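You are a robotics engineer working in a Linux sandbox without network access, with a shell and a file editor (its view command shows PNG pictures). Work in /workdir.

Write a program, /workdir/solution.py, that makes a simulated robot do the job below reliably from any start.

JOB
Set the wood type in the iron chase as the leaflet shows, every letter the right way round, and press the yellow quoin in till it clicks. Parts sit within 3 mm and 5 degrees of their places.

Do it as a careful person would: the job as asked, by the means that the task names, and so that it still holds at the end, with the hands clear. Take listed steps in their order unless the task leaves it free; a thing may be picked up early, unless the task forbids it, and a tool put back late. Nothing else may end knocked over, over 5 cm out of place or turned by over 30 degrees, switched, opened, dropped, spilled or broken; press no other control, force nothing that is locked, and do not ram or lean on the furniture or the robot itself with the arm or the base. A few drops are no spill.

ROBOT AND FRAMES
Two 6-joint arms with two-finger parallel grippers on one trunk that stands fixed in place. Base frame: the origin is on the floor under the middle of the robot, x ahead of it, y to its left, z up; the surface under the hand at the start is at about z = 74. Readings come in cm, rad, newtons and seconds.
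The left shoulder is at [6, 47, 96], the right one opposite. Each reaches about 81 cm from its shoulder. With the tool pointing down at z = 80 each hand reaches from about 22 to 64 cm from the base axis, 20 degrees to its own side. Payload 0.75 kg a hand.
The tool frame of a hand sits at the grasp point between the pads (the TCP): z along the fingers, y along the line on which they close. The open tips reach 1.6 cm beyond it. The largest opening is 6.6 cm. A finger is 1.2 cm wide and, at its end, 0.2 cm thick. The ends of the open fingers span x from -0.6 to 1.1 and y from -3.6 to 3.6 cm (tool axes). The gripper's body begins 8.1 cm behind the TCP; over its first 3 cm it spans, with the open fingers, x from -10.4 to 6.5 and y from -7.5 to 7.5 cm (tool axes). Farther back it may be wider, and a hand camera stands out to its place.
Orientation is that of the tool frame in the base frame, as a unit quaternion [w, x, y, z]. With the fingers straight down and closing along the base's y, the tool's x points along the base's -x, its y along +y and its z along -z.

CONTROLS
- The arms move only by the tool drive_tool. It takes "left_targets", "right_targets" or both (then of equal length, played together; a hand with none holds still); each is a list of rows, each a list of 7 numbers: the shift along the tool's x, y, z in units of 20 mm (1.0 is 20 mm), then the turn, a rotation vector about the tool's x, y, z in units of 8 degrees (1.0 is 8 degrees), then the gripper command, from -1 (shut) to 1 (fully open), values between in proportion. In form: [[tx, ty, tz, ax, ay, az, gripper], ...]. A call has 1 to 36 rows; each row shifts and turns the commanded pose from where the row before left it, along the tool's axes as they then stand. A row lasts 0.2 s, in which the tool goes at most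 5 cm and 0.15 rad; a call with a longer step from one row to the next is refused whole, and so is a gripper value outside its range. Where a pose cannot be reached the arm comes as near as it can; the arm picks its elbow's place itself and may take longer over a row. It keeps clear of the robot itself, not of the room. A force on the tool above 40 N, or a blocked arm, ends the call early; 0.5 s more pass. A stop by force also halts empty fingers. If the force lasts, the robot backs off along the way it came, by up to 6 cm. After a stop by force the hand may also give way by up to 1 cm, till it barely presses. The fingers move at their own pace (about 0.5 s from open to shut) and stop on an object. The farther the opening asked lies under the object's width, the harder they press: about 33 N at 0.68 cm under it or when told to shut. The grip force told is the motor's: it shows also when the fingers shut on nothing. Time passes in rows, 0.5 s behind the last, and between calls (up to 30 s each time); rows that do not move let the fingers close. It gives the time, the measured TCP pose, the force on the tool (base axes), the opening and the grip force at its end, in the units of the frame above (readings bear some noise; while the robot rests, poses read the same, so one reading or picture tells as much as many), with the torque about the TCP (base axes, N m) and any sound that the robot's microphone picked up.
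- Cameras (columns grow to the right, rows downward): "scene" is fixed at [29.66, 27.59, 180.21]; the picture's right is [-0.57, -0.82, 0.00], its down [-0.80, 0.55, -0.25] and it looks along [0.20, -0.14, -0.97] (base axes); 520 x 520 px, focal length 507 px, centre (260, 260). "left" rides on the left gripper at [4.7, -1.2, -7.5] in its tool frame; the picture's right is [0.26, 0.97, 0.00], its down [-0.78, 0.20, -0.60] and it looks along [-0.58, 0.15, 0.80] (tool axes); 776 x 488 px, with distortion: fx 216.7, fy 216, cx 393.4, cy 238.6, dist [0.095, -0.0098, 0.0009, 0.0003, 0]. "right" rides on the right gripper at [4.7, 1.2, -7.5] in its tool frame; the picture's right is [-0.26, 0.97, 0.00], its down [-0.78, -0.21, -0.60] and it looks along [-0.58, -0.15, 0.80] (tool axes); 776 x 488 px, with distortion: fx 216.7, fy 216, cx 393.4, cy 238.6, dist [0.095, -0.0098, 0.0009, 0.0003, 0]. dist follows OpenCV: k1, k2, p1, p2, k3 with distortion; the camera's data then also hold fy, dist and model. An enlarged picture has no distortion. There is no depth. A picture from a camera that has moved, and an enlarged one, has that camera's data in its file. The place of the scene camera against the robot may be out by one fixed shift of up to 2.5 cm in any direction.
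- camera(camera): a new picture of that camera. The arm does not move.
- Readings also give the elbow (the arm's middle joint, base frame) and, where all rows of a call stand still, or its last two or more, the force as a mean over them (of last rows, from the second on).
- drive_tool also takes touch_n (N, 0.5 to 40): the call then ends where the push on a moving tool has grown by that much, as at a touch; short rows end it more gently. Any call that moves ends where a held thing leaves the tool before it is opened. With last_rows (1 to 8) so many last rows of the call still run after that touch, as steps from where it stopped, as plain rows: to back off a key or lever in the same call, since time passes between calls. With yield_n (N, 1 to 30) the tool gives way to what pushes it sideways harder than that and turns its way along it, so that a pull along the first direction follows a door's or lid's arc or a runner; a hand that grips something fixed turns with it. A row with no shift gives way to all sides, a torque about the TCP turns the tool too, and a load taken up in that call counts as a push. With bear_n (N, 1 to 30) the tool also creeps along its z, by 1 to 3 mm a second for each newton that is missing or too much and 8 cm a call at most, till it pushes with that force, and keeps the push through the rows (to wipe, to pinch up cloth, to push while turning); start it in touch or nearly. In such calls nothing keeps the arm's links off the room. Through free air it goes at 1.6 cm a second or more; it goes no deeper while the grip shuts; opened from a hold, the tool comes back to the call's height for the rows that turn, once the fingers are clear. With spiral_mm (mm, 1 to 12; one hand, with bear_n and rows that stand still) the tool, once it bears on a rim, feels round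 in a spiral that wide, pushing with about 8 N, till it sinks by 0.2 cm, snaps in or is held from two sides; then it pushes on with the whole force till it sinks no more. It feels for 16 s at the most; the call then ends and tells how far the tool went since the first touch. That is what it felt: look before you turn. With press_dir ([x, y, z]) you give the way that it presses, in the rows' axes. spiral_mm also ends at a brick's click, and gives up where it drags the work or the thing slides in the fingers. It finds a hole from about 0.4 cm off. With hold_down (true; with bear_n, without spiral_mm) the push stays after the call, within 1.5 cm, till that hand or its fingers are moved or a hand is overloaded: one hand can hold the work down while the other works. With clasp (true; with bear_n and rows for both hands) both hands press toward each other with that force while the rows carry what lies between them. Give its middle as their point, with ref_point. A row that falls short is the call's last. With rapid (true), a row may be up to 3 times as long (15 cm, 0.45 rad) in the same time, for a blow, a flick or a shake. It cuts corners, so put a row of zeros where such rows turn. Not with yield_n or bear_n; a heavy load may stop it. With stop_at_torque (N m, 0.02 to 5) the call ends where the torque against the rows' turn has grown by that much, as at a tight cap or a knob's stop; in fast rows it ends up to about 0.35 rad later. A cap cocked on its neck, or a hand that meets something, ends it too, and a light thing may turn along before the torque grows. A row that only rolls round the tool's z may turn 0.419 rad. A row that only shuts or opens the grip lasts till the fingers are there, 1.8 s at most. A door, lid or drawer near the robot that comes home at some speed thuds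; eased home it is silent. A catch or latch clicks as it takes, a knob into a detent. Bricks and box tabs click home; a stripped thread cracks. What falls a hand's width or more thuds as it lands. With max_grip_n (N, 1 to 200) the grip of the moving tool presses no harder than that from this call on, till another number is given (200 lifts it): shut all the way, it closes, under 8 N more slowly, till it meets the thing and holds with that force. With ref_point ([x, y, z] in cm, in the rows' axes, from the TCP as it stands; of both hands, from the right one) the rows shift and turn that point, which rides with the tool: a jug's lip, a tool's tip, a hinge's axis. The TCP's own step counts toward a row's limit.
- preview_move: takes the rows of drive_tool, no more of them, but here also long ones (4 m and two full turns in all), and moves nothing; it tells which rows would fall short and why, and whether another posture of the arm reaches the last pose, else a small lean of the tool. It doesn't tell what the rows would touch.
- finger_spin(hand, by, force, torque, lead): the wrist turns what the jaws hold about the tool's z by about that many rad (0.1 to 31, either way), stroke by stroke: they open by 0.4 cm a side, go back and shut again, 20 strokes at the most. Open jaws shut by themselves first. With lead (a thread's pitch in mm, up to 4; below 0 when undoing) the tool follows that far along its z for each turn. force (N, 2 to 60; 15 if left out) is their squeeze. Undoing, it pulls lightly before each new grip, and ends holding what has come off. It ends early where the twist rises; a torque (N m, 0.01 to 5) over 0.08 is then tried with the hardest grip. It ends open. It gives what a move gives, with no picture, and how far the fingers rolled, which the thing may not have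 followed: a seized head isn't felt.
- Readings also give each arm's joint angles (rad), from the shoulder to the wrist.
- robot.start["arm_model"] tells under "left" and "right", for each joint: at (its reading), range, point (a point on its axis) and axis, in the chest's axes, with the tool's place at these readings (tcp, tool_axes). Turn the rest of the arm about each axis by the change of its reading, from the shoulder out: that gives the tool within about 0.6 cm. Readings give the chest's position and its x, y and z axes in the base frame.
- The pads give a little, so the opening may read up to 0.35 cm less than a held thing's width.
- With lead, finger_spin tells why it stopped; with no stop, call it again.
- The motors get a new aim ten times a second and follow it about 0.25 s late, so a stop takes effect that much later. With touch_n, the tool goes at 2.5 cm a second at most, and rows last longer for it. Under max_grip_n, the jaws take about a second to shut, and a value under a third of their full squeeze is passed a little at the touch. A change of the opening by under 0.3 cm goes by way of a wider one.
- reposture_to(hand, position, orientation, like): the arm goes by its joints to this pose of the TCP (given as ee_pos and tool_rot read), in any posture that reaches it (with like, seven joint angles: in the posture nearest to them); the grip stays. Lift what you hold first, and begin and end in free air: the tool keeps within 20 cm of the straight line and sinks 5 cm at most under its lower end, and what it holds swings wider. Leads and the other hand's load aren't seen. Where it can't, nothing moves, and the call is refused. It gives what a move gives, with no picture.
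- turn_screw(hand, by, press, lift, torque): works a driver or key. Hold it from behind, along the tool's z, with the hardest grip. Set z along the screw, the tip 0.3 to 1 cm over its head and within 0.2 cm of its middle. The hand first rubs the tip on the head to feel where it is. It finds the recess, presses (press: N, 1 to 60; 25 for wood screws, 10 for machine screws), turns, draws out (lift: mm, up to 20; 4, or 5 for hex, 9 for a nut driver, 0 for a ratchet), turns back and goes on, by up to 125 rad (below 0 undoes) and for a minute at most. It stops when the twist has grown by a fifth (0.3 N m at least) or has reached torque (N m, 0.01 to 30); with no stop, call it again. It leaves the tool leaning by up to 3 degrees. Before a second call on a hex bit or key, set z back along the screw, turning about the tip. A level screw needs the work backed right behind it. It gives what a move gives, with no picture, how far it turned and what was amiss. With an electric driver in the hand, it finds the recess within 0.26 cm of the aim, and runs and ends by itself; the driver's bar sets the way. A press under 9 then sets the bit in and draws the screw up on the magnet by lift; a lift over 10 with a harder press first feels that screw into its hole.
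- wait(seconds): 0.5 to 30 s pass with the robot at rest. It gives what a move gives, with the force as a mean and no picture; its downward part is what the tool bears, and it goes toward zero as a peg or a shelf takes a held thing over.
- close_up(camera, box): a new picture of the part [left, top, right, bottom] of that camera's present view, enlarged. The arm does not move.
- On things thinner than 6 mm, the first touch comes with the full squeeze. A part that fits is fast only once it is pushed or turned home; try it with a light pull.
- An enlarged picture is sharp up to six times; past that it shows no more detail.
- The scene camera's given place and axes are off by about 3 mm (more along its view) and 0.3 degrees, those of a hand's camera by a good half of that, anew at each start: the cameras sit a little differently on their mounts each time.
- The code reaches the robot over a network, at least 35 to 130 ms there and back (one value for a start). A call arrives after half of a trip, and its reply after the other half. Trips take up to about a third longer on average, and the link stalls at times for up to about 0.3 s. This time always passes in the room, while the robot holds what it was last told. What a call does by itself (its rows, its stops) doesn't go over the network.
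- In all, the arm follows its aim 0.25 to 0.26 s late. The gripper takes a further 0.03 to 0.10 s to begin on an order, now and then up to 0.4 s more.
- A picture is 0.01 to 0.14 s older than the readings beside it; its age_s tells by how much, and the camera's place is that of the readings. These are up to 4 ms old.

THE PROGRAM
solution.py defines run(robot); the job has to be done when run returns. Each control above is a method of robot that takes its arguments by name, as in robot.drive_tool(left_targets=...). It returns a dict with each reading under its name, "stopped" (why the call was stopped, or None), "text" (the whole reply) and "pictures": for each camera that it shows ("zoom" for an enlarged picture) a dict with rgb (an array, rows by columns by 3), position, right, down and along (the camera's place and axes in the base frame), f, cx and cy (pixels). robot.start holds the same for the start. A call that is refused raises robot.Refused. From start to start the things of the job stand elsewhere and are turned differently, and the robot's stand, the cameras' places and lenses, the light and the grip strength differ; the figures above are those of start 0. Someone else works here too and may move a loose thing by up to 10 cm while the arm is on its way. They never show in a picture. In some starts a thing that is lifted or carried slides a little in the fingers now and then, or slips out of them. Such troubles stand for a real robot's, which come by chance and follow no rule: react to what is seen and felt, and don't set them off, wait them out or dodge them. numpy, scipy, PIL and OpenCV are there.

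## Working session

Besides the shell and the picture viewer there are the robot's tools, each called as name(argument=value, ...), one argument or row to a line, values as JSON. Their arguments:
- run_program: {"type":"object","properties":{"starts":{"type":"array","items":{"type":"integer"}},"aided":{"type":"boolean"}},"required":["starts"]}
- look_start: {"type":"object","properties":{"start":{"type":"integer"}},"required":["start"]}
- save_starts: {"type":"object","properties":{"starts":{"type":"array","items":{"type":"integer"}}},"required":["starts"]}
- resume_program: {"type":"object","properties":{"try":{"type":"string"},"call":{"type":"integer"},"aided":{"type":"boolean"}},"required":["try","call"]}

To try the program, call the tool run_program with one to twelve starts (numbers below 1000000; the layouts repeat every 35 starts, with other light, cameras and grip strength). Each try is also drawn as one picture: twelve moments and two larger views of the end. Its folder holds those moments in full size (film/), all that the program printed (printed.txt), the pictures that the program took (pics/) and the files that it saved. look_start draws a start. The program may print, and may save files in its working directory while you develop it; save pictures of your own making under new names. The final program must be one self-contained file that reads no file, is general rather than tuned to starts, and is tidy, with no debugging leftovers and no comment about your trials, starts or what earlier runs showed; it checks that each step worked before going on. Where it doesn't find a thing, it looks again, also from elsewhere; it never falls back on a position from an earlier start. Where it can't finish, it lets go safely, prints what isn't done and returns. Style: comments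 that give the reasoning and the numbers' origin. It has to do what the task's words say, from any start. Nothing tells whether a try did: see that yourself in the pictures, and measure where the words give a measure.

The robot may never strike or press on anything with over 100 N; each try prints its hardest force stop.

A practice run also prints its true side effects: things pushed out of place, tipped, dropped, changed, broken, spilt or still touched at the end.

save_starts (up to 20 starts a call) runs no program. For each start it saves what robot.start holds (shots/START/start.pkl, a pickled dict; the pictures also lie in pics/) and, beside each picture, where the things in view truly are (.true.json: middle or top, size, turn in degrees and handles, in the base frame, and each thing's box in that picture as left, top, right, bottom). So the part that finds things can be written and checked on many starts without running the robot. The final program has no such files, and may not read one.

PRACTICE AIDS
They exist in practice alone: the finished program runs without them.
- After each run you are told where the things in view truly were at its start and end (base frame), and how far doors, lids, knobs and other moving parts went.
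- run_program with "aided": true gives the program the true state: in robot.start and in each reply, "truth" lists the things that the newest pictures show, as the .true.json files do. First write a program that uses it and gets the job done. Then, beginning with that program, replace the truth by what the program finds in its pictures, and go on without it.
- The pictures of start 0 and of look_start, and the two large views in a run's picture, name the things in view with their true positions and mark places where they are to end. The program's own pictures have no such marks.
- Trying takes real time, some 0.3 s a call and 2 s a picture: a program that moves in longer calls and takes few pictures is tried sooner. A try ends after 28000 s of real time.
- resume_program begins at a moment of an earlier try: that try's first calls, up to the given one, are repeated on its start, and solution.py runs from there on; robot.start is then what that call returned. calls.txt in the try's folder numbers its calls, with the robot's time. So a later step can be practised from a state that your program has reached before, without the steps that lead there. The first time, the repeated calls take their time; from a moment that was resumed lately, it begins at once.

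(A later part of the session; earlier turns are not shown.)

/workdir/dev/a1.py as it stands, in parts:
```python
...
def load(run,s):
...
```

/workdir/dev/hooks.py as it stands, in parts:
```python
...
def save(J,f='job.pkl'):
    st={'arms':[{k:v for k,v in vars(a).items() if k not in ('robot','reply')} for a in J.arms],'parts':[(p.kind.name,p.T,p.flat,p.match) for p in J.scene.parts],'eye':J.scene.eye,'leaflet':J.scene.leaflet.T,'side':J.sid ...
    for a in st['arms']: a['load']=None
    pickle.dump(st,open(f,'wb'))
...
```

run_program(
  starts=[26,39,35,45,36,55],
)

```text
start 26: the program ran to its end; ended at 610 s after 294 calls; force stops 0; side effects: none; picture: runs/025_start26/film.png
truly, at the start (base frame, cm): letter m block middle [48.4, -29.5, 76.1], turned -103.0 degrees; letter e block middle [40.0, -37.1, 75.2], turned -53.0 degrees; letter r block middle [55.9, 4.5, 75.6], turned 6.0 degrees; letter r block middle [34.9, -13.9, 76.1], turned -109.0 degrees; letter y block middle [45.8, 21.7, 76.1], turned 133.0 degrees; spacing strip middle [26.5, 22.0, 75.5], turned -90.0 degrees; star ornament middle [39.6, -29.1, 76.1], turned 88.0 degrees; letter a block middle [46.4, -39.7, 75.2], turned 112.0 degrees; letter n block middle [39.7, -23.7, 76.1], turned -59.0 degrees; letter d block middle [52.9, 32.3, 76.1], turned 94.0 degrees; star ornament middle [58.6, 16.1, 75.2], turned -111.0 degrees; spacing strip middle [26.5, -21.0, 75.5], turned -90.0 degrees; letter b block middle [47.2, 29.3, 76.1], turned -64.0 degrees; letter r block middle [55.6, -27.5, 75.7], turned -92.0 degrees; letter i block middle [52.4, 38.8, 75.2], turned 74.0 degrees; letter g block middle [31.1, 37.5, 75.2], turned -115.0 degrees
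truly, at the end (base frame, cm): letter m block middle [49.2, -5.7, 76.4], turned -91.0 degrees; letter e block middle [49.2, -2.1, 76.4], turned -91.0 degrees; letter r block middle [49.3, 0.8, 76.4], turned -91.0 degrees; letter r block middle [49.3, 3.8, 76.4], turned -91.0 degrees; letter y block middle [49.3, 7.0, 76.4], turned -91.0 degrees; spacing strip middle [26.5, 22.0, 75.5], turned -90.0 degrees; star ornament middle [44.2, 6.9, 76.4], turned -1.0 degrees; letter a block middle [44.1, -2.6, 76.4], turned -91.0 degrees; letter n block middle [44.1, 0.8, 76.4], turned -91.0 degrees; letter d block middle [44.2, 3.8, 76.4], turned -91.0 degrees; star ornament middle [44.0, -6.1, 76.4], turned 179.0 degrees; spacing strip middle [46.7, 0.4, 75.8], turned -91.0 degrees; letter b block middle [47.2, 29.3, 76.1], turned -64.0 degrees; letter r block middle [55.7, -27.5, 75.7], turned -91.0 degrees; letter i block middle [52.4, 38.8, 75.2], turned 74.0 degrees; letter g block middle [31.1, 37.5, 75.2], turned -115.0 degrees
Giving up: no grasp was found for strip
calls 294 cpu 42 chase [ 0.3  -0.06 -0.62] []
Not done: strip (step 4) isn't seen at its place; B (step 5) isn't seen at its place; R (step 5) isn't seen at its place; I (step 5) isn't seen at its place; G (step 5) isn't seen at its place; H (step 5) isn't seen at its place; T (step 5) isn't seen at its place; quoin (step 6) isn't seen at its place; the quoin hasn't clicked

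start 39: the program ran to its end; ended at 1085 s after 549 calls; force stops 0; side effects: none; picture: runs/025_start39/film.png
truly, at the start (base frame, cm): letter m block middle [57.3, -9.6, 76.1], turned 153.0 degrees; letter e block middle [44.4, 19.3, 76.1], turned 44.0 degrees; letter r block middle [46.1, 33.4, 76.1], turned -37.0 degrees; letter r block middle [63.0, 3.6, 75.2], turned 162.0 degrees; letter y block middle [63.0, 20.8, 75.2], turned 84.0 degrees; spacing strip middle [57.8, 36.8, 75.5], turned -168.0 degrees; star ornament middle [53.3, -27.2, 75.9], turned 152.0 degrees; letter a block middle [63.0, -19.4, 75.2], turned -96.0 degrees; letter n block middle [36.6, -7.6, 76.1], turned -77.0 degrees; letter d block middle [56.8, 18.4, 76.1], turned -87.0 degrees; star ornament middle [29.6, 31.2, 76.1], turned 4.0 degrees; spacing strip middle [34.4, -33.0, 74.6], turned -157.0 degrees; letter b block middle [35.6, 22.4, 76.1], turned 43.0 degrees; letter r block middle [31.8, -16.9, 76.1], turned -30.0 degrees; letter i block middle [61.5, 25.4, 74.8], turned -140.0 degrees; letter g block middle [29.8, 22.6, 76.1], turned -90.0 degrees
truly, at the end (base frame, cm): letter m block middle [54.1, -0.7, 76.4], turned -90.0 degrees; letter e block middle [54.1, 2.9, 76.4], turned -90.0 degrees; letter r block middle [43.9, 1.5, 76.4], turned -90.0 degrees; letter r block middle [54.1, 5.7, 76.4], turned -90.0 degrees; letter y block middle [54.1, 12.0, 76.4], turned -90.0 degrees; spacing strip middle [51.5, 5.4, 75.8], turned -90.0 degrees; star ornament middle [49.0, 11.9, 76.4], turned -180.0 degrees; letter a block middle [49.0, 2.3, 76.4], turned -90.0 degrees; letter n block middle [49.0, 5.7, 76.4], turned -90.0 degrees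; letter d block middle [49.0, 8.7, 76.4], turned -90.0 degrees; star ornament middle [49.0, -1.2, 76.4], turned -180.0 degrees; spacing strip middle [46.4, 5.4, 75.8], turned 90.0 degrees; letter b block middle [43.9, -1.4, 76.4], turned -90.0 degrees; letter r block middle [54.1, 8.7, 76.4], turned -90.0 degrees; letter i block middle [43.9, 3.8, 76.4], turned -90.0 degrees; letter g block middle [43.9, 6.2, 76.4], turned -90.0 degrees
calls 549 cpu 71 chase [ 0.12 -0.14  0.05] ['heard: snap']
Done: the type is set and the quoin has clicked.

start 35: the program ran to its end; ended at 1312 s after 686 calls; force stops 0; side effects: none; picture: runs/025_start35/film.png
truly, at the start (base frame, cm): letter m block middle [51.3, -5.3, 76.1], turned -65.0 degrees; letter e block middle [69.0, -11.8, 75.2], turned 88.0 degrees; letter r block middle [61.6, 27.0, 76.1], turned -8.0 degrees; letter r block middle [41.3, -14.6, 76.1], turned 131.0 degrees; letter y block middle [66.3, 43.0, 75.2], turned 89.0 degrees; spacing strip middle [48.4, 39.1, 75.5], turned 160.0 degrees; star ornament middle [48.1, -15.0, 76.1], turned -151.0 degrees; letter a block middle [47.6, -28.7, 75.2], turned 155.0 degrees; letter n block middle [66.7, -17.0, 75.6], turned 71.0 degrees; letter d block middle [41.6, 48.3, 75.2], turned 156.0 degrees; star ornament middle [66.7, 19.6, 75.2], turned 88.0 degrees; spacing strip middle [36.5, -11.0, 75.5], turned -90.0 degrees; letter b block middle [41.6, -5.4, 76.1], turned 49.0 degrees; letter r block middle [55.7, -30.8, 75.2], turned 57.0 degrees; letter i block middle [37.7, 30.0, 76.1], turned -169.0 degrees; letter g block middle [32.6, 49.9, 75.2], turned 139.0 degrees
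truly, at the end (base frame, cm): letter m block middle [59.3, 4.2, 76.4], turned -90.0 degrees; letter e block middle [59.3, 7.8, 76.4], turned -90.0 degrees; letter r block middle [59.3, 10.6, 76.4], turned -90.0 degrees; letter r block middle [59.3, 13.6, 76.4], turned -90.0 degrees; letter y block middle [59.3, 16.8, 76.4], turned -90.0 degrees; spacing strip middle [51.7, 10.2, 75.8], turned -90.0 degrees; star ornament middle [54.2, 16.7, 76.4], turned 0.0 degrees; letter a block middle [54.2, 7.2, 76.4], turned -90.0 degrees; letter n block middle [54.2, 10.6, 76.4], turned 90.0 degrees; letter d block middle [54.2, 13.6, 76.4], turned -90.0 degrees; star ornament middle [54.2, 3.7, 76.4], turned 0.0 degrees; spacing strip middle [56.8, 10.2, 75.8], turned -90.0 degrees; letter b block middle [49.1, 3.5, 76.4], turned -90.0 degrees; letter r block middle [49.1, 6.4, 76.4], turned -90.0 degrees; letter i block middle [49.1, 8.7, 76.4], turned 90.0 degrees; letter g block middle [49.1, 11.1, 76.4], turned -90.0 degrees
Setback: there is nowhere to put E
Setback: the fingers didn't get down beside Y
calls 686 cpu 84 chase [ 0.35 -0.24 -0.08] ['heard: snap']
Done: the type is set and the quoin has clicked.

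start 45: the program ran to its end; ended at 1036 s after 526 calls; force stops 0; side effects: none; picture: runs/025_start45/film.png
truly, at the start (base frame, cm): letter m block middle [35.6, -1.2, 76.1], turned 99.0 degrees; letter e block middle [52.6, -8.2, 76.1], turned -175.0 degrees; letter r block middle [29.2, 39.5, 75.2], turned 177.0 degrees; letter r block middle [60.4, -20.3, 75.8], turned -33.0 degrees; letter y block middle [55.0, 32.5, 76.1], turned 163.0 degrees; spacing strip middle [61.2, 19.0, 74.6], turned 93.0 degrees; star ornament middle [32.7, -32.3, 75.2], turned 67.0 degrees; letter a block middle [47.4, -28.0, 75.7], turned -25.0 degrees; letter n block middle [45.0, -21.1, 76.1], turned -29.0 degrees; letter d block middle [51.7, 26.4, 76.1], turned 108.0 degrees; star ornament middle [31.7, 21.9, 76.1], turned 28.0 degrees; spacing strip middle [31.5, -16.0, 75.5], turned -90.0 degrees; letter b block middle [46.5, 27.1, 76.1], turned -4.0 degrees; letter r block middle [35.3, -15.9, 76.1], turned -176.0 degrees; letter i block middle [58.1, 46.5, 75.2], turned 174.0 degrees; letter g block middle [40.4, 44.6, 75.2], turned -87.0 degrees
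truly, at the end (base frame, cm): letter m block middle [54.1, -0.7, 76.4], turned -90.0 degrees; letter e block middle [54.1, 2.9, 76.4], turned -90.0 degrees; letter r block middle [43.9, 1.5, 76.4], turned -90.0 degrees; letter r block middle [54.1, 8.7, 76.4], turned -90.0 degrees; letter y block middle [54.1, 11.9, 76.4], turned -90.0 degrees; spacing strip middle [51.5, 5.3, 75.8], turned 90.0 degrees; star ornament middle [49.0, 11.8, 76.4], turned 0.0 degrees; letter a block middle [49.0, 2.3, 76.4], turned -90.0 degrees; letter n block middle [49.0, 5.7, 76.4], turned -90.0 degrees; letter d block middle [49.0, 8.7, 76.4], turned -90.0 degrees; star ornament middle [49.0, -1.2, 76.4], turned -180.0 degrees; spacing strip middle [46.4, 5.4, 75.8], turned -90.0 degrees; letter b block middle [43.9, -1.4, 76.4], turned -90.0 degrees; letter r block middle [54.1, 5.7, 76.4], turned -90.0 degrees; letter i block middle [43.9, 3.8, 76.4], turned -90.0 degrees; letter g block middle [43.9, 6.2, 76.4], turned -90.0 degrees
calls 526 cpu 63 chase [ 0.09 -0.1   0.07] ['heard: snap']
Not done: quoin (step 6) isn't seen at its place

start 36: the program ran to its end; ended at 353 s after 148 calls; force stops 0; side effects: none; picture: runs/025_start36/film.png
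truly, at the start (base frame, cm): letter m block middle [50.5, -33.8, 75.2], turned 23.0 degrees; letter e block middle [45.2, -18.3, 76.1], turned 3.0 degrees; letter r block middle [61.4, -1.2, 75.6], turned -80.0 degrees; letter r block middle [50.1, -20.1, 76.1], turned 63.0 degrees; letter y block middle [50.6, 44.8, 75.2], turned 73.0 degrees; spacing strip middle [30.5, 34.5, 75.5], turned -92.0 degrees; star ornament middle [58.7, -19.4, 76.1], turned -120.0 degrees; letter a block middle [58.7, -25.1, 76.1], turned -179.0 degrees; letter n block middle [40.8, -9.8, 76.1], turned 174.0 degrees; letter d block middle [43.4, 44.9, 75.2], turned 57.0 degrees; star ornament middle [58.2, 25.9, 76.1], turned 20.0 degrees; spacing strip middle [33.7, -19.8, 75.5], turned 94.0 degrees; letter b block middle [30.4, -8.0, 76.1], turned -28.0 degrees; letter r block middle [64.2, -17.4, 75.2], turned -178.0 degrees; letter i block middle [42.8, 21.8, 76.1], turned -102.0 degrees; letter g block middle [36.8, 32.4, 76.1], turned -82.0 degrees
truly, at the end (base frame, cm): letter m block middle [54.0, -0.6, 76.4], turned -90.0 degrees; letter e block middle [54.0, 3.0, 76.4], turned -89.0 degrees; letter r block middle [61.4, -1.2, 75.6], turned -80.0 degrees; letter r block middle [50.1, -20.1, 76.1], turned 63.0 degrees; letter y block middle [50.6, 44.8, 75.2], turned 73.0 degrees; spacing strip middle [30.5, 34.5, 75.5], turned -92.0 degrees; star ornament middle [58.7, -19.4, 76.1], turned -120.0 degrees; letter a block middle [58.7, -25.1, 76.1], turned -179.0 degrees; letter n block middle [40.8, -9.8, 76.1], turned 174.0 degrees; letter d block middle [43.4, 44.9, 75.2], turned 57.0 degrees; star ornament middle [58.2, 25.9, 76.1], turned 20.0 degrees; spacing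 strip middle [33.7, -19.8, 75.5], turned 94.0 degrees; letter b block middle [30.4, -8.0, 76.1], turned -28.0 degrees; letter r block middle [64.2, -17.4, 75.2], turned -178.0 degrees; letter i block middle [42.8, 21.8, 76.1], turned -102.0 degrees; letter g block middle [36.8, 32.4, 76.1], turned -82.0 degrees
Setback: E isn't where it was
Giving up: no grasp was found for R
calls 148 cpu 685 chase [ 0.   -0.01  0.02] []
Not done: R (step 1) isn't seen at its place; R (step 1) isn't seen at its place; Y (step 1) isn't seen at its place; strip (step 2) isn't seen at its place; * (step 3) isn't seen at its place; A (step 3) isn't seen at its place; N (step 3) isn't seen at its place; D (step 3) isn't seen at its place; * (step 3) isn't seen at its place; strip (step 4) isn't seen at its place; B (step 5) isn't seen at its place; R (step 5) isn't seen at its place; I (step 5) isn't seen at its place; G (step 5) isn't seen at its place; H (step 5) isn't seen at its place; T (step 5) isn't seen at its place; quoin (step 6) isn't seen at its place; the quoin hasn't clicked

start 55: the program ran to its end; ended at 736 s after 241 calls; force stops 0; side effects: none; picture: runs/025_start55/film.png
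truly, at the start (base frame, cm): letter m block middle [51.4, -14.5, 76.1], turned -6.0 degrees; letter e block middle [38.1, -17.3, 76.1], turned 25.0 degrees; letter r block middle [44.6, 28.9, 76.1], turned -69.0 degrees; letter r block middle [45.6, -26.0, 76.1], turned -130.0 degrees; letter y block middle [58.5, -6.8, 75.2], turned 2.0 degrees; spacing strip middle [26.5, 22.0, 75.5], turned -90.0 degrees; star ornament middle [50.6, -33.4, 75.6], turned 167.0 degrees; letter a block middle [35.0, -40.6, 75.2], turned -39.0 degrees; letter n block middle [45.0, -39.4, 75.2], turned 33.0 degrees; letter d block middle [54.2, 18.6, 76.1], turned 153.0 degrees; star ornament middle [42.1, 22.1, 76.1], turned 145.0 degrees; spacing strip middle [26.5, -21.0, 75.5], turned -90.0 degrees; letter b block middle [54.0, 25.7, 76.1], turned 92.0 degrees; letter r block middle [52.3, -26.3, 76.1], turned -40.0 degrees; letter i block middle [56.5, 9.1, 74.8], turned -16.0 degrees; letter g block middle [38.8, 33.5, 75.8], turned 156.0 degrees
truly, at the end (base frame, cm): letter m block middle [49.0, -5.6, 76.4], turned -90.0 degrees; letter e block middle [49.0, -2.0, 76.4], turned -90.0 degrees; letter r block middle [44.6, 28.9, 76.1], turned -69.0 degrees; letter r block middle [49.0, 0.8, 76.4], turned -90.0 degrees; letter y block middle [48.9, 7.0, 76.4], turned -90.0 degrees; spacing strip middle [26.5, 22.0, 75.5], turned -90.0 degrees; star ornament middle [50.6, -33.4, 75.6], turned 167.0 degrees; letter a block middle [35.0, -40.6, 75.2], turned -39.0 degrees; letter n block middle [45.0, -39.4, 75.2], turned 33.0 degrees; letter d block middle [54.2, 18.6, 76.1], turned 153.0 degrees; star ornament middle [42.1, 22.1, 76.1], turned 145.0 degrees; spacing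 strip middle [26.5, -21.0, 75.5], turned -90.0 degrees; letter b block middle [54.0, 25.7, 76.1], turned 92.0 degrees; letter r block middle [49.0, 3.8, 76.4], turned -90.0 degrees; letter i block middle [56.5, 9.1, 74.8], turned -16.0 degrees; letter g block middle [38.8, 33.5, 75.8], turned 157.0 degrees
Giving up: no grasp was found for strip
calls 241 cpu 2065 chase [ 0.02  0.   -0.03] []
Not done: strip (step 2) isn't seen at its place; * (step 3) isn't seen at its place; A (step 3) isn't seen at its place; N (step 3) isn't seen at its place; D (step 3) isn't seen at its place; * (step 3) isn't seen at its place; strip (step 4) isn't seen at its place; B (step 5) isn't seen at its place; R (step 5) isn't seen at its place; I (step 5) isn't seen at its place; G (step 5) isn't seen at its place; H (step 5) isn't seen at its place; T (step 5) isn't seen at its place; quoin (step 6) isn't seen at its place; the quoin hasn't clicked
```

```bash
cd /workdir; for s in 26 36 55; do echo == $s; grep -v "  seat\|  grip\|fingers\|  poses" runs/025_start$s/log.txt | tail -14 | sed 's/np.float64//; s/  */ /g' | cut -c1-170; done; echo; grep -h "!!\|REREAD\|FORGET\|FINAL\| NO " runs/025_start{35,39,45}/log.txt | cut -c1-420
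```

```text
== 26
 764 way True 4 [0.81 7.09 2.91] [1.25 6.33 1.43]
 768 lower r lean 34 elbow 0.87 [-0.1 -0.02 0.12]
 770 slide [-0.01 -1.3 -0. ] [0.94 6.31 2.76] miss [ 0.13 -0.02 -0.15] [ 0.08 -0.07 -0.12]
 775 slide [-0.01 -1. -0. ] [0.92 6.33 1.68] miss [ 0.12 -0. 0.25] [-0.07 -0.28 -0.36]
 778 slide [ 1. -0.51 -0. ] [1.19 6.33 1.62] miss [-0.07 -0.01 0.19] [ 0.06 -0.34 0.08]
 785 look 59 r ok 0.93/195 0.87/204 ch [ 0.29 -0.12 -0.45] corr 0.01 0.01 *(1.20 6.35 1.30 y-90.8 t0.0) 0.97
 785 > fetch ('strip', True) #286
 786 grasp cost inf l w 1.7 tip [0. 0. 0.17] lean 50
 786 grasp cost inf l w 1.7 tip [0. 0. 0.17] lean 50
 786 grasp cost inf l w 1.7 tip [0. 0. 0.17] lean 50
 787 grasp cost inf l w 1.7 tip [0. 0. 0.17] lean 50
 787 !! Stuck no grasp was found for strip #286
 801 survey 19 missing [] st:98/86 st:100/100 qu:87/86 Y:95/92 N:92/83 A:92/88 B:91/90 T:84/85 M:80/83 H:87/86 G:88/87 R:93/80 R:75/84 *:90/92 *:96/95 I:98/99 R:85/87 E:8
 801 FINAL M(0.04 -0.15 -0.4) E(0.00 -0.01 -0.5) R(0.02 0.01 -0.1) R(0.02 0.03 -0.4) Y(0.01 0.07 -0.0) st(0.02 0.03 -0.4) *(-0.07 -0.12 -0.0) A(-0.04 -0.23 -0.8) N(-0.04 
== 36
1032 look 26 l ok 0.99/155 0.99/471 ch [ 0. 0.01 -0.08] corr 0.02 0.05 E(5.86 -1.36 5.35 y0.3 t0.9~) 0.88
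1033 way True 2 [ 5.5 -2.06 1.75] [ 6. -2.56 1.65]
1037 lower l lean 38 elbow 0.92 [-0.08 -0.03 -0.01]
1039 slide [ 1. -1. -0.] [ 6.02 -2.66 1.91] miss [ 0.02 -0.1 0.26] [-0.5 -0.16 -0.09]
1041 slide [ 1. -1. -1.] [ 6.02 -2.65 1.88] miss [ 0.03 -0.09 0.23] [-0.52 -0.14 -0.01]
1046 look 27 l ok 1.00/118 0.98/452 ch [ 0.02 0.03 -0.13] corr 0.01 0.03 E(5.98 -2.55 1.30 y0.7 t0.0) 0.96
1046 > fetch ('R', True) #134
1047 grasp cost inf l w 3.4 tip [0. 0. 0.6] lean 53
1048 grasp cost inf l w 3.4 tip [0. 0. 0.6] lean 53
1048 grasp cost inf l w 3.4 tip [0. 0. 0.6] lean 53
1049 grasp cost inf l w 3.4 tip [0. 0. 0.6] lean 53
1049 !! Stuck no grasp was found for R #134
1069 survey 19 missing [] st:93/92 st:96/92 qu:91/92 M:96/91 Y:88/90 R:87/87 H:91/89 R:92/89 R:84/82 G:87/84 D:96/96 T:90/91 *:88/92 A:83/86 *:95/93 I:96/94 N:97/97 B:51/
1069 FINAL M(-0.02 -0.19 0.1) E(-0.03 -0.11 0.8) R- R- Y- st- *- A- N- D- *- st- B- R- I- G- H- T- qu-
== 55
2851 lower l lean 9 elbow 1.11 [ 0.03 -0.06 -0.15]
2853 slide [ 0. -1.3 -0. ] [5.43 6.46 2.87] miss [-0.14 0.02 -0.05] [-0.03 -0.1 0.02]
2858 slide [ 0. -1. -0.] [5.69 6.46 1.94] miss [0.13 0.01 0.27] [-0.14 -0.49 -0.03]
2860 slide [ 0. -1. -1.] [5.61 6.49 1.71] miss [0.05 0.05 0.05] [-0.22 -0.23 0.02]
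2864 slide [ 1. -0.5 -0. ] [5.83 6.5 1.66] miss [-0.19 0.06 -0. ] [ 0.12 0.25 -0.02]
2871 look 52 l ok 0.92/124 0.98/294 ch [ 0.02 -0.04 -0.02] corr 0.01 0.01 Y(5.96 6.55 1.30 y0.1 t0.0) 0.91
2871 > fetch ('strip', True) #231
2871 grasp cost inf l w 1.7 tip [0. 0. 0.17] lean 50
2871 grasp cost inf l w 1.7 tip [0. 0. 0.17] lean 50
2872 grasp cost inf l w 1.7 tip [0. 0. 0.17] lean 50
2872 grasp cost inf l w 1.7 tip [0. 0. 0.17] lean 50
2872 !! Stuck no grasp was found for strip #231
2898 survey 18 missing ['H'] st:100/99 st:87/81 qu:85/84 M:88/95 Y:83/91 R:90/91 A:94/94 R:92/82 *:94/93 N:92/91 E:85/84 T:91/87 R:84/77 I:94/91 G:95/96 B:93/92 *:87/87 D
2898 FINAL M(-0.07 -0.11 -0.2) E(-0.04 -0.08 -0.6) R(-0.02 -0.04 -0.7) R(-0.02 -0.03 -0.1) Y(-0.06 0.04 0.1) st- *- A- N- D- *- st- B- R- I- G- H- T- qu-

 195 look 18 r NO 0.93/44 0.00/0 ch [0.02 0.02 0.04] corr 0.00 0.00 N(13.78 -27.69 4.66 y167.0 t16.4~) 0.83
 217 look 21 r NO 0.00/0 0.00/0 ch [ 0.02  0.05 -0.13] corr 0.00 0.00 E(15.77 -22.45 0.10 y178.3 t0.0) 0.92
 230 look 22 r NO 0.00/31 0.00/0 ch [ 0.02  0.05 -0.13] corr 0.00 0.00 E(16.33 -23.12 4.51 y169.3 t23.5~) 0.61
 230 !! Setback there is nowhere to put E #95
 235 look 23 r NO 0.00/8 0.00/0 ch [ 0.02  0.05 -0.13] corr 0.00 0.00 E(16.42 -22.86 5.18 y170.1 t29.6~) 0.80
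 243 REREAD E(17.09 -21.79 -0.12 y-155.0 t7.0~) 0.768595041322314 -> E(17.25 -21.71 -0.02 y25.2 t1.5~) 0.8548387096774194
 243 look 24 r NO 1.00/39 0.00/0 ch [ 0.02  0.05 -0.13] corr 0.00 0.00 E(17.15 -21.74 0.10 y25.6 t0.0) 0.85
 264 REREAD E(17.22 -21.72 -0.02 y25.0 t0.9) 0.801980198019802 -> E(17.26 -21.71 -0.04 y-154.9 t0.7~) 0.9819819819819819
 264 look 25 r NO 0.00/0 0.00/0 ch [ 0.01 -0.03  0.03] corr 0.00 0.00 E(17.13 -21.76 0.10 y-154.9 t0.0) 0.98
 273 look 26 r NO 0.00/0 0.00/0 ch [ 0.01 -0.03  0.03] corr 0.00 0.00 E(16.75 -21.76 3.30 y-153.1 t2.0~) 0.88
 521 !! Setback the fingers didn't get down beside Y #228
1338 look 118 l NO 1.00/49 0.00/0 ch [ 0.3  -0.2  -0.02] corr 0.00 0.00 G(-20.51 39.54 4.70 y-131.2 t2.0~) 0.92
1582 FINAL M(0.08 -0.14 -0.8) E(0.07 -0.15 0.1) R(-0.04 -0.05 -0.2) R(0.02 -0.09 -0.3) Y(-0.00 -0.05 0.0) st(-0.06 -0.12 0.1) *(-0.06 -0.07 -0.0) A(-0.03 -0.06 -0.2) N(-0.06 -0.06 -0.1) D(-0.05 -0.05 -0.2) *(-0.03 -0.03 0.1) st(-0.12 -0.12 -0.0) B(-0.06 -0.25 -0.4) R(-0.07 -0.07 0.2) I(-0.07 -0.04 -0.1) G(-0.06 -0.03 0.0) H(-0.17 -0.03 -0.0) T(-0.07 -0.02 0.1) qu(-0.05 0.10 -0.0)
 283 look 22 l NO 0.00/0 0.00/0 ch [ 0.01  0.01 -0.01] corr 0.00 0.00 R(15.03 -1.99 4.91 y-106.8 t0.9~) 0.92
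 703 FORGET Y(6.07 6.59 1.30 y0.0 t0.1) 0.0
1454 FINAL M(0.04 -0.22 -0.2) E(0.04 -0.17 -0.5) R(-0.02 -0.08 -0.4) R(0.03 -0.11 -0.5) Y(0.03 0.01 -0.1) st(-0.06 -0.24 -0.1) *(-0.05 -0.11 -0.2) A(-0.02 -0.08 0.1) N(-0.04 -0.05 -0.2) D(-0.02 -0.05 -0.4) *(-0.01 -0.06 -0.1) st(-0.09 -0.06 -0.1) B(-0.07 -0.24 -0.4) R(-0.06 -0.08 0.1) I(-0.06 -0.06 -0.1) G(-0.06 -0.06 0.1) H(-0.07 -0.03 -0.1) T(-0.06 -0.01 0.1) qu(-0.07 0.12 0.1)
1374 FINAL M(0.19 -0.09 -0.1) E(-0.01 -0.10 -0.3) R(0.01 -0.09 -0.1) R(0.03 -0.07 -0.1) Y(0.05 -0.08 0.0) st(-0.06 -0.11 -0.2) *(-0.07 -0.12 -0.2) A(-0.01 -0.11 -0.3) N(-0.02 -0.09 -0.2) D(-0.00 0.05 -0.1) *(-0.00 -0.08 -0.2) st(-0.10 -0.02 -0.1) B(-0.08 -0.26 0.0) R(-0.04 -0.11 -0.0) I(-0.06 -0.07 0.0) G(-0.06 -0.06 -0.2) H(-0.25 -0.02 0.1) T(-0.06 -0.02 0.1) qu-
```

View /workdir/runs/025_start45/film.png

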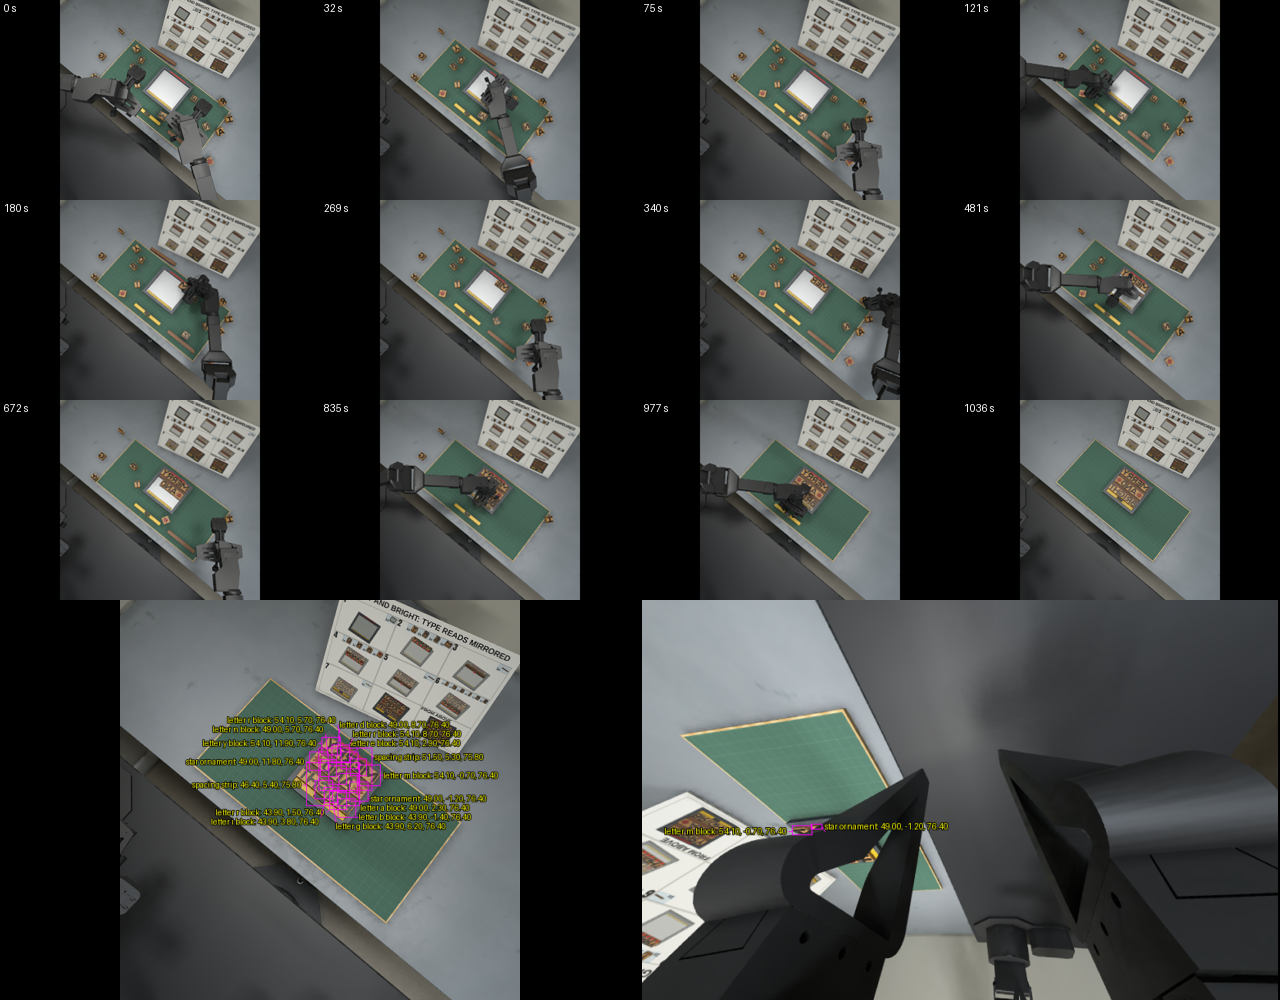

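```bash
cd /workdir; for s in 36 55; do echo == $s; grep -v "  seat\|  grip\|fingers\|  poses\|slide\|  way\|lower\|grasp cost" runs/025_start$s/log.txt | head -48 | sed 's/np.float64//; s/  */ /g' | awk '{print substr($0,1,($2=="survey"?260:70))}'; done; grep "poses" runs/025_start36/log.txt | head -1
```

```text
== 36
 13 chase (array([46.58, 4.84, 74.9 ]), array([ 0. , 0. , -0.15])) ((0
 41 survey 18 missing ['B'] st:93/0 st:96/0 qu:91/0 M:96/0 Y:88/0 R:87/0 H:91/0 R:92/0 R:84/0 G:87/0 D:96/0 T:90/0 *:88/0 A:83/0 E:77/0 *:95/0 I:96/0 N:97/0
 41 > calibrate right #21
 57 look 1 r ok 0.94/226 0.94/626 ch [0.01 0. 0.02] corr 1.56 3.28
 66 look 2 r ok 0.70/152 0.96/696 ch [0.01 0.01 0.02] corr 0.27 0.12
 72 look 3 r ok 0.90/342 0.99/618 ch [ 0. 0. -0.01] corr 0.05 0.06
 80 look 4 r ok 0.96/297 0.82/296 ch [0.01 0.03 0.01] corr 0.14 0.06
 86 look 5 r ok 0.77/245 0.93/503 ch [0.02 0.01 0.01] corr 0.06 0.05
 94 look 6 r ok 0.98/173 1.00/319 ch [0.01 0.01 0.02] corr 0.04 0.02
 94 > calibrate left #37
 112 look 7 l ok 0.97/256 0.92/889 ch [-0. 0.01 0.04] corr 2.10 10.18
 123 look 8 l ok 0.86/334 0.98/684 ch [0. 0.01 0.03] corr 0.27 0.25
 133 look 9 l ok 0.98/368 0.82/268 ch [ 0. -0. 0.03] corr 0.34 0.10
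 138 look 10 l ok 0.86/227 0.93/409 ch [ 0. 0. -0.01] corr 0.06 0.07
 146 look 11 l ok 0.98/205 1.00/328 ch [ 0.01 0.01 -0.01] corr 0.03 0.
 148 look 12 l ok 1.00/93 0.99/661 ch [0. 0. 0.02] corr 0.04 0.03
 149 > search #55
 153 look 13 l ok 0.98/441 0.83/379 ch [ 0. -0.01 0.03] corr 0.01 0.10
 518 look 14 l ok 0.97/343 0.89/772 ch [0. 0.01 0.01] corr 0.02 0.03
 887 > fetch ('M', True) #59
 887 > take M(2.48 -39.43 0.10 y113.0 t0.0) #59
 914 look 15 r ok 0.99/134 0.00/0 ch [0. 0.01 0.01] corr 0.05 0.10 M(2
 921 look 16 r ok 0.99/156 0.00/0 ch [0. 0.01 0.01] corr 0.01 0.04 M(2
 922 > put M #70
 932 look 17 r ok 0.98/251 0.97/394 ch [-0. 0.02 -0.04] corr 0.01 0.05
 939 look 18 r ok 0.99/196 0.96/378 ch [0.03 0.06 0.07] corr 0.03 0.05
 939 > fetch ('E', True) #79
 940 > take E(-2.81 -23.84 1.00 y92.6 t0.0) #79
 948 FORGET E(-2.81 -23.84 1.00 y92.6 t0.0) 0.11818181818181818
 948 look 19 r ok 0.97/197 0.00/0 ch [0.03 0.06 0.07] corr 0.02 0.04 E
 949 !! Setback E isn't where it was #81
 949 > recover #81
 969 survey 19 missing [] st:93/90 st:96/93 qu:91/90 M:96/87 Y:88/91 R:87/86 H:91/88 R:92/89 R:84/86 G:87/85 D:96/95 T:90/93 *:88/91 A:83/82 *:95/96 I:96/97 N:97/93 B:51/97 E:94/0
 969 > fetch ('E', True) #98
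 970 > take E(-1.59 -15.05 1.00 y92.2 t0.0) #98
 979 look 20 r ok 0.98/235 0.97/78 ch [-0. 0.02 0.05] corr 0.01 0.04 E
 986 look 21 r ok 1.00/202 1.00/72 ch [-0. 0.03 0.05] corr 0.00 0.01 E
 986 > put E #105
 989 look 22 r ok 0.98/207 0.85/80 ch [0.01 0.03 0.03] corr 0.01 0.01 
 995 look 23 r ok 0.95/217 0.88/50 ch [ 0.01 0.01 -0.68] corr 0.00 0.0
 995 > fetch ('E', True) #111
 996 > take E(-1.05 -13.72 1.00 y59.6 t0.0) #111
1008 look 24 l ok 0.99/252 0.96/198 ch [ 0.04 0.05 -0.29] corr 0.03 0.
1018 look 25 l ok 0.98/272 0.96/190 ch [ 0.03 0.05 -0.13] corr 0.01 0.
1018 > put E #123
1032 look 26 l ok 0.99/155 0.99/471 ch [ 0. 0.01 -0.08] corr 0.02 0.05
1046 look 27 l ok 1.00/118 0.98/452 ch [ 0.02 0.03 -0.13] corr 0.01 0.
1046 > fetch ('R', True) #134
== 55
 13 chase (array([43.7 , 2.38, 74.9 ]), array([0. , 0. , 0.23])) ((0.7
 52 survey 18 missing ['H'] st:100/0 st:87/0 qu:85/0 M:88/0 Y:83/0 R:90/0 A:94/0 R:92/0 *:94/0 N:92/0 E:85/0 T:91/0 R:84/0 I:94/0 G:95/0 B:93/0 *:87/0 D:97/0
 52 > calibrate right #17
 71 look 1 r ok 0.98/225 0.96/902 ch [ 0. -0.01 -0.01] corr 2.10 3.20
 84 look 2 r ok 0.91/309 0.99/653 ch [ 0. -0.01 -0.02] corr 0.20 0.14
 93 look 3 r ok 0.92/282 0.67/295 ch [0.01 0.03 0. ] corr 0.23 0.14
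 99 look 4 r ok 0.82/208 0.93/398 ch [0.01 0.01 0.02] corr 0.11 0.09
 109 look 5 r ok 0.98/183 1.00/336 ch [0. 0. 0.01] corr 0.04 0.03
 112 look 6 r ok 1.00/75 0.98/637 ch [ 0.01 -0. 0. ] corr 0.02 0.03
 112 > calibrate left #33
 128 look 7 l ok 0.95/246 0.92/753 ch [ 0. -0. 0.02] corr 0.53 3.95
 140 look 8 l ok 0.88/316 0.99/681 ch [0. 0.02 0.02] corr 0.39 0.84
 148 look 9 l ok 0.90/282 0.83/301 ch [-0.01 -0.01 0.02] corr 0.19 0.1
 154 look 10 l ok 0.79/202 0.94/385 ch [-0. -0.01 0.01] corr 0.20 0.19
 163 look 11 l ok 0.97/177 0.75/330 ch [ 0.01 -0. 0. ] corr 0.06 0.03
 167 look 12 l ok 1.00/84 0.93/662 ch [ 0. -0. 0.02] corr 0.05 0.04
 167 > search #51
 171 look 13 l ok 0.94/280 0.94/758 ch [ 0. -0. 0.01] corr 0.06 0.18
 503 look 14 l ok 0.93/425 0.82/449 ch [-0. -0.01 -0. ] corr 0.03 0.05
 876 look 15 l ok 0.96/305 0.00/0 ch [-0. -0.01 -0. ] corr 0.08 0.23
 886 look 16 l ok 0.91/455 0.16/109 ch [-0. -0.01 -0. ] corr 0.02 0.04
 900 look 17 l ok 0.93/221 0.92/678 ch [0. 0. 0.03] corr 0.02 0.07
 909 look 18 l ok 0.97/194 0.85/558 ch [ 0. -0. 0.01] corr 0.01 0.03
1195 look 19 r NO 1.00/24 0.00/0 ch [ 0. -0. 0.01] corr 0.00 0.00
1240 survey 18 missing ['H'] st:100/99 st:87/84 qu:85/86 M:88/85 Y:83/85 R:90/90 A:94/93 R:92/92 *:94/93 N:92/90 E:85/88 T:91/88 R:84/90 I:94/100 G:95/96 B:93/92 *:87/85 D:97/97
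1240 > search #81
1255 look 20 l ok 0.94/287 0.92/747 ch [ 0. 0. -0.01] corr 0.00 0.01
1546 look 21 l ok 0.92/421 0.83/409 ch [-0. -0. -0.01] corr 0.00 0.02
1900 look 22 l ok 0.96/299 0.00/0 ch [-0. -0. -0.01] corr 0.02 0.05
1912 look 23 l ok 0.90/462 0.12/93 ch [-0. -0. -0.01] corr 0.01 0.01
1935 look 24 l ok 0.91/222 0.91/681 ch [0. 0.01 0.02] corr 0.01 0.02
1946 look 25 l ok 0.96/210 0.86/573 ch [0. 0. 0.02] corr 0.01 0.01
2255 look 26 r NO 1.00/26 0.00/0 ch [0. 0. 0.02] corr 0.00 0.00
2304 survey 18 missing ['H'] st:100/100 st:87/81 qu:85/86 M:88/86 Y:83/85 R:90/88 A:94/93 R:92/91 *:94/94 N:92/90 E:85/86 T:91/89 R:84/90 I:94/92 G:95/96 B:93/91 *:87/85 D:97/97
2304 > search #113
2313 look 27 l ok 0.93/278 0.91/749 ch [ 0. -0. -0.02] corr 0.00 0.01
2574 > fetch ('M', True) #116
2574 > take M(8.44 -15.05 1.00 y83.9 t0.0) #116
2607 look 28 r ok 0.93/314 0.83/533 ch [-0.02 -0.01 0.01] corr 0.10 0.
2614 look 29 r ok 0.90/292 0.84/500 ch [-0.02 -0.01 0.02] corr 0.01 0.
2614 > put M #127
2620 look 30 r ok 0.84/206 0.86/456 ch [-0.01 -0.01 -0. ] corr 0.01 0.
2630 look 31 r ok 0.86/233 0.92/601 ch [-0. -0.03 0.08] corr 0.02 0.02
2630 > push ('M(5.73 -6.07 1.30 y0.2 t0.0)', (0.07319602726718083)) #1
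2642 look 32 r ok 0.99/139 0.97/517 ch [ 0.01 0.01 -0.09] corr 0.01 0.
2642 > fetch ('E', True) #143
2643 > take E(-4.93 -17.83 1.00 y114.6 t0.0) #143
2648 look 33 r ok 0.99/325 0.54/198 ch [ 0.01 0.01 -0.09] corr 0.01 0.
  41   poses st(-14.38 -25.35 0.58 y3.6 t0.0) st(-17.56 29.06 0.58 y177.4 t0.0) qu(-14.96 3.40 0.55 y16.8 t0.0) M(2.48 -39.43 0.10 y113.0 t0.0) Y(2.59 39.36 0.10 y163.4 t0.0) R(16.26 -23.01 0.10 y-88.1 t0.0) H(-10.32 -38.96 0.10 y7.4 t0.0) R(2.09 -25.65 1.00 y152.3 t0.0) R(13.34 -6.78 0.59 y10.0 t18.3~) G(-11.24 26.95 1.00 y8.2 t0.0) D(-4.55 39.42 0.10 y147.3 t0.0) T(-11.36 41.02 0.10 y82.4 t0.0) *(10.22 20.44 1.00 y20.7 t0.0) A(10.71 -30.68 1.00 y-88.7 t0.0) E(-2.83 -23.85 1.00 y92.6 t0.0) *(10.71 -24.96 1.00 y59.8 t0.0) I(-5.23 16.33 1.00 y167.8 t0.0) N(-7.24 -15.32 1.00 y83.4 t0.0)
```

```bash
cd /workdir; python3 - <<'EOF'
import sys; sys.path.insert(0,'dev')
from PIL import Image
import glob, json
ims=[]
for s in (55,36):
    f=sorted(glob.glob(f'runs/025_start{s}/pics/*scene.png'))[2]; print(f)
    ims.append(Image.open(f).resize((780,780),Image.LANCZOS))
W=Image.new('RGB',(1560,780)); [W.paste(im,(780*i,0)) for i,im in enumerate(ims)]; W.save('/tmp/v.png')
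for s,n in ((20,'letter h'),(1,'letter b')):
    t=json.load(open(f'shots/{s}/pics/000_scene.true.json'))['things']
    print([x for x in t if n in str(x)])
EOF
```

```text
runs/025_start55/pics/008_scene.png
runs/025_start36/pics/008_scene.png
[]
[{'name': 'letter b block', 'centre': [30.4, -8.0, 76.1], 'size': [2.9, 3.4, 2.3], 'yaw': -28.0, 'tilt': 0, 'foot_top_z': [74.9, 77.2], 'box': [313, 278, 329, 292]}]
```

View /tmp/v.png

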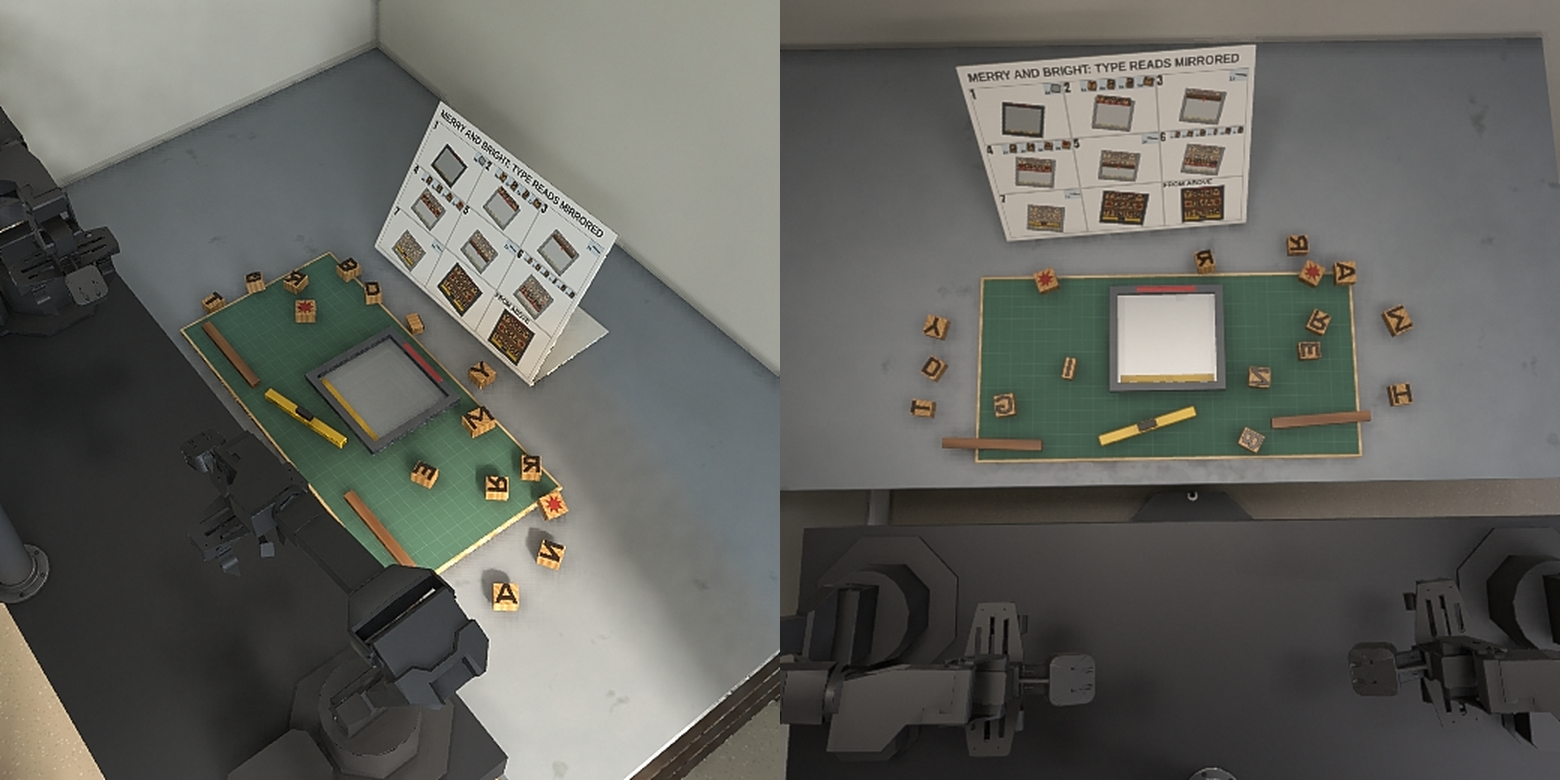

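View /workdir/start0/pics/000_scene.png

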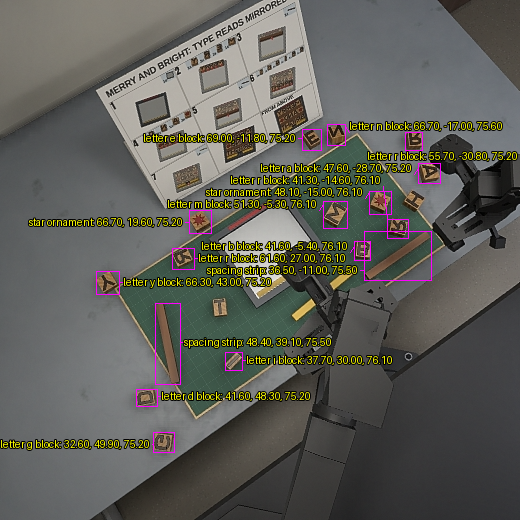

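```bash
cd /workdir; python3 -c "
import json; t=json.load(open('shots/0/pics/000_scene.true.json')); print(t.keys()); print([x['name'] for x in t['things']]); print({k:v for k,v in t.items() if k!='things'})"; for d in runs/*/; do [ -f $d/log.txt ] && echo -n "$d $(grep ' look ' $d/log.txt | tail -1 | grep -o 'ch \[[^]]*\]'); "; done; cat dev/x3.py | head -40
```

```text
dict_keys(['time_s', 'things'])
['letter m block', 'letter e block', 'letter r block', 'letter r block', 'letter y block', 'spacing strip', 'star ornament', 'letter a block', 'letter n block', 'letter d block', 'star ornament', 'spacing strip', 'letter b block', 'letter r block', 'letter i block', 'letter g block']
{'time_s': 0.0}
runs/012_start0/ ; runs/012_start4/ ; runs/012_start7/ ; runs/013_start14/ ; runs/014_start14/ ; runs/015_start14/ ; runs/016_start14/ ; runs/017_start14/ ; runs/018_start14/ ; runs/019_start14/ ; runs/020_start14/ ; runs/021_start14/ ; runs/022_start14/ ch [ 0.29 -0.19  0.3 ]; runs/023_start14/ ch [ 0.05 -0.04  0.06]; runs/024_start26/ ch [ 0.02 -1.36 -0.03]; runs/024_start33/ ch [-0.    0.16 -1.06]; runs/025_start26/ ch [ 0.29 -0.12 -0.45]; runs/025_start35/ ch [ 0.37 -0.2  -0.13]; runs/025_start36/ ch [ 0.02  0.03 -0.13]; runs/025_start39/ ch [ 0.13 -0.07  0.08]; runs/025_start45/ ch [ 0.1 -0.1  0.2]; runs/025_start55/ ch [ 0.02 -0.04 -0.02]; from hooks import *
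def run(robot):
    C=Counting(robot); C.start=start(0)
    J=Job(C); restore(J,'/workdir/runs/022_start14/st/416.pkl')
    for p in J.scene.parts:
        pl=min(PLACES,key=lambda pl:length(pl.T[:3,3]-p.middle)+100*(pl.kind is not p.kind))
        if length(pl.T[:3,3]-p.middle)<2 and not p.flat: log('fix',ps(p)); p.T=shifted(pl.T,-.1*EY); p.flat=True
    J.survey()
    for k in range(2):
        J.advance()
    J.survey()
```

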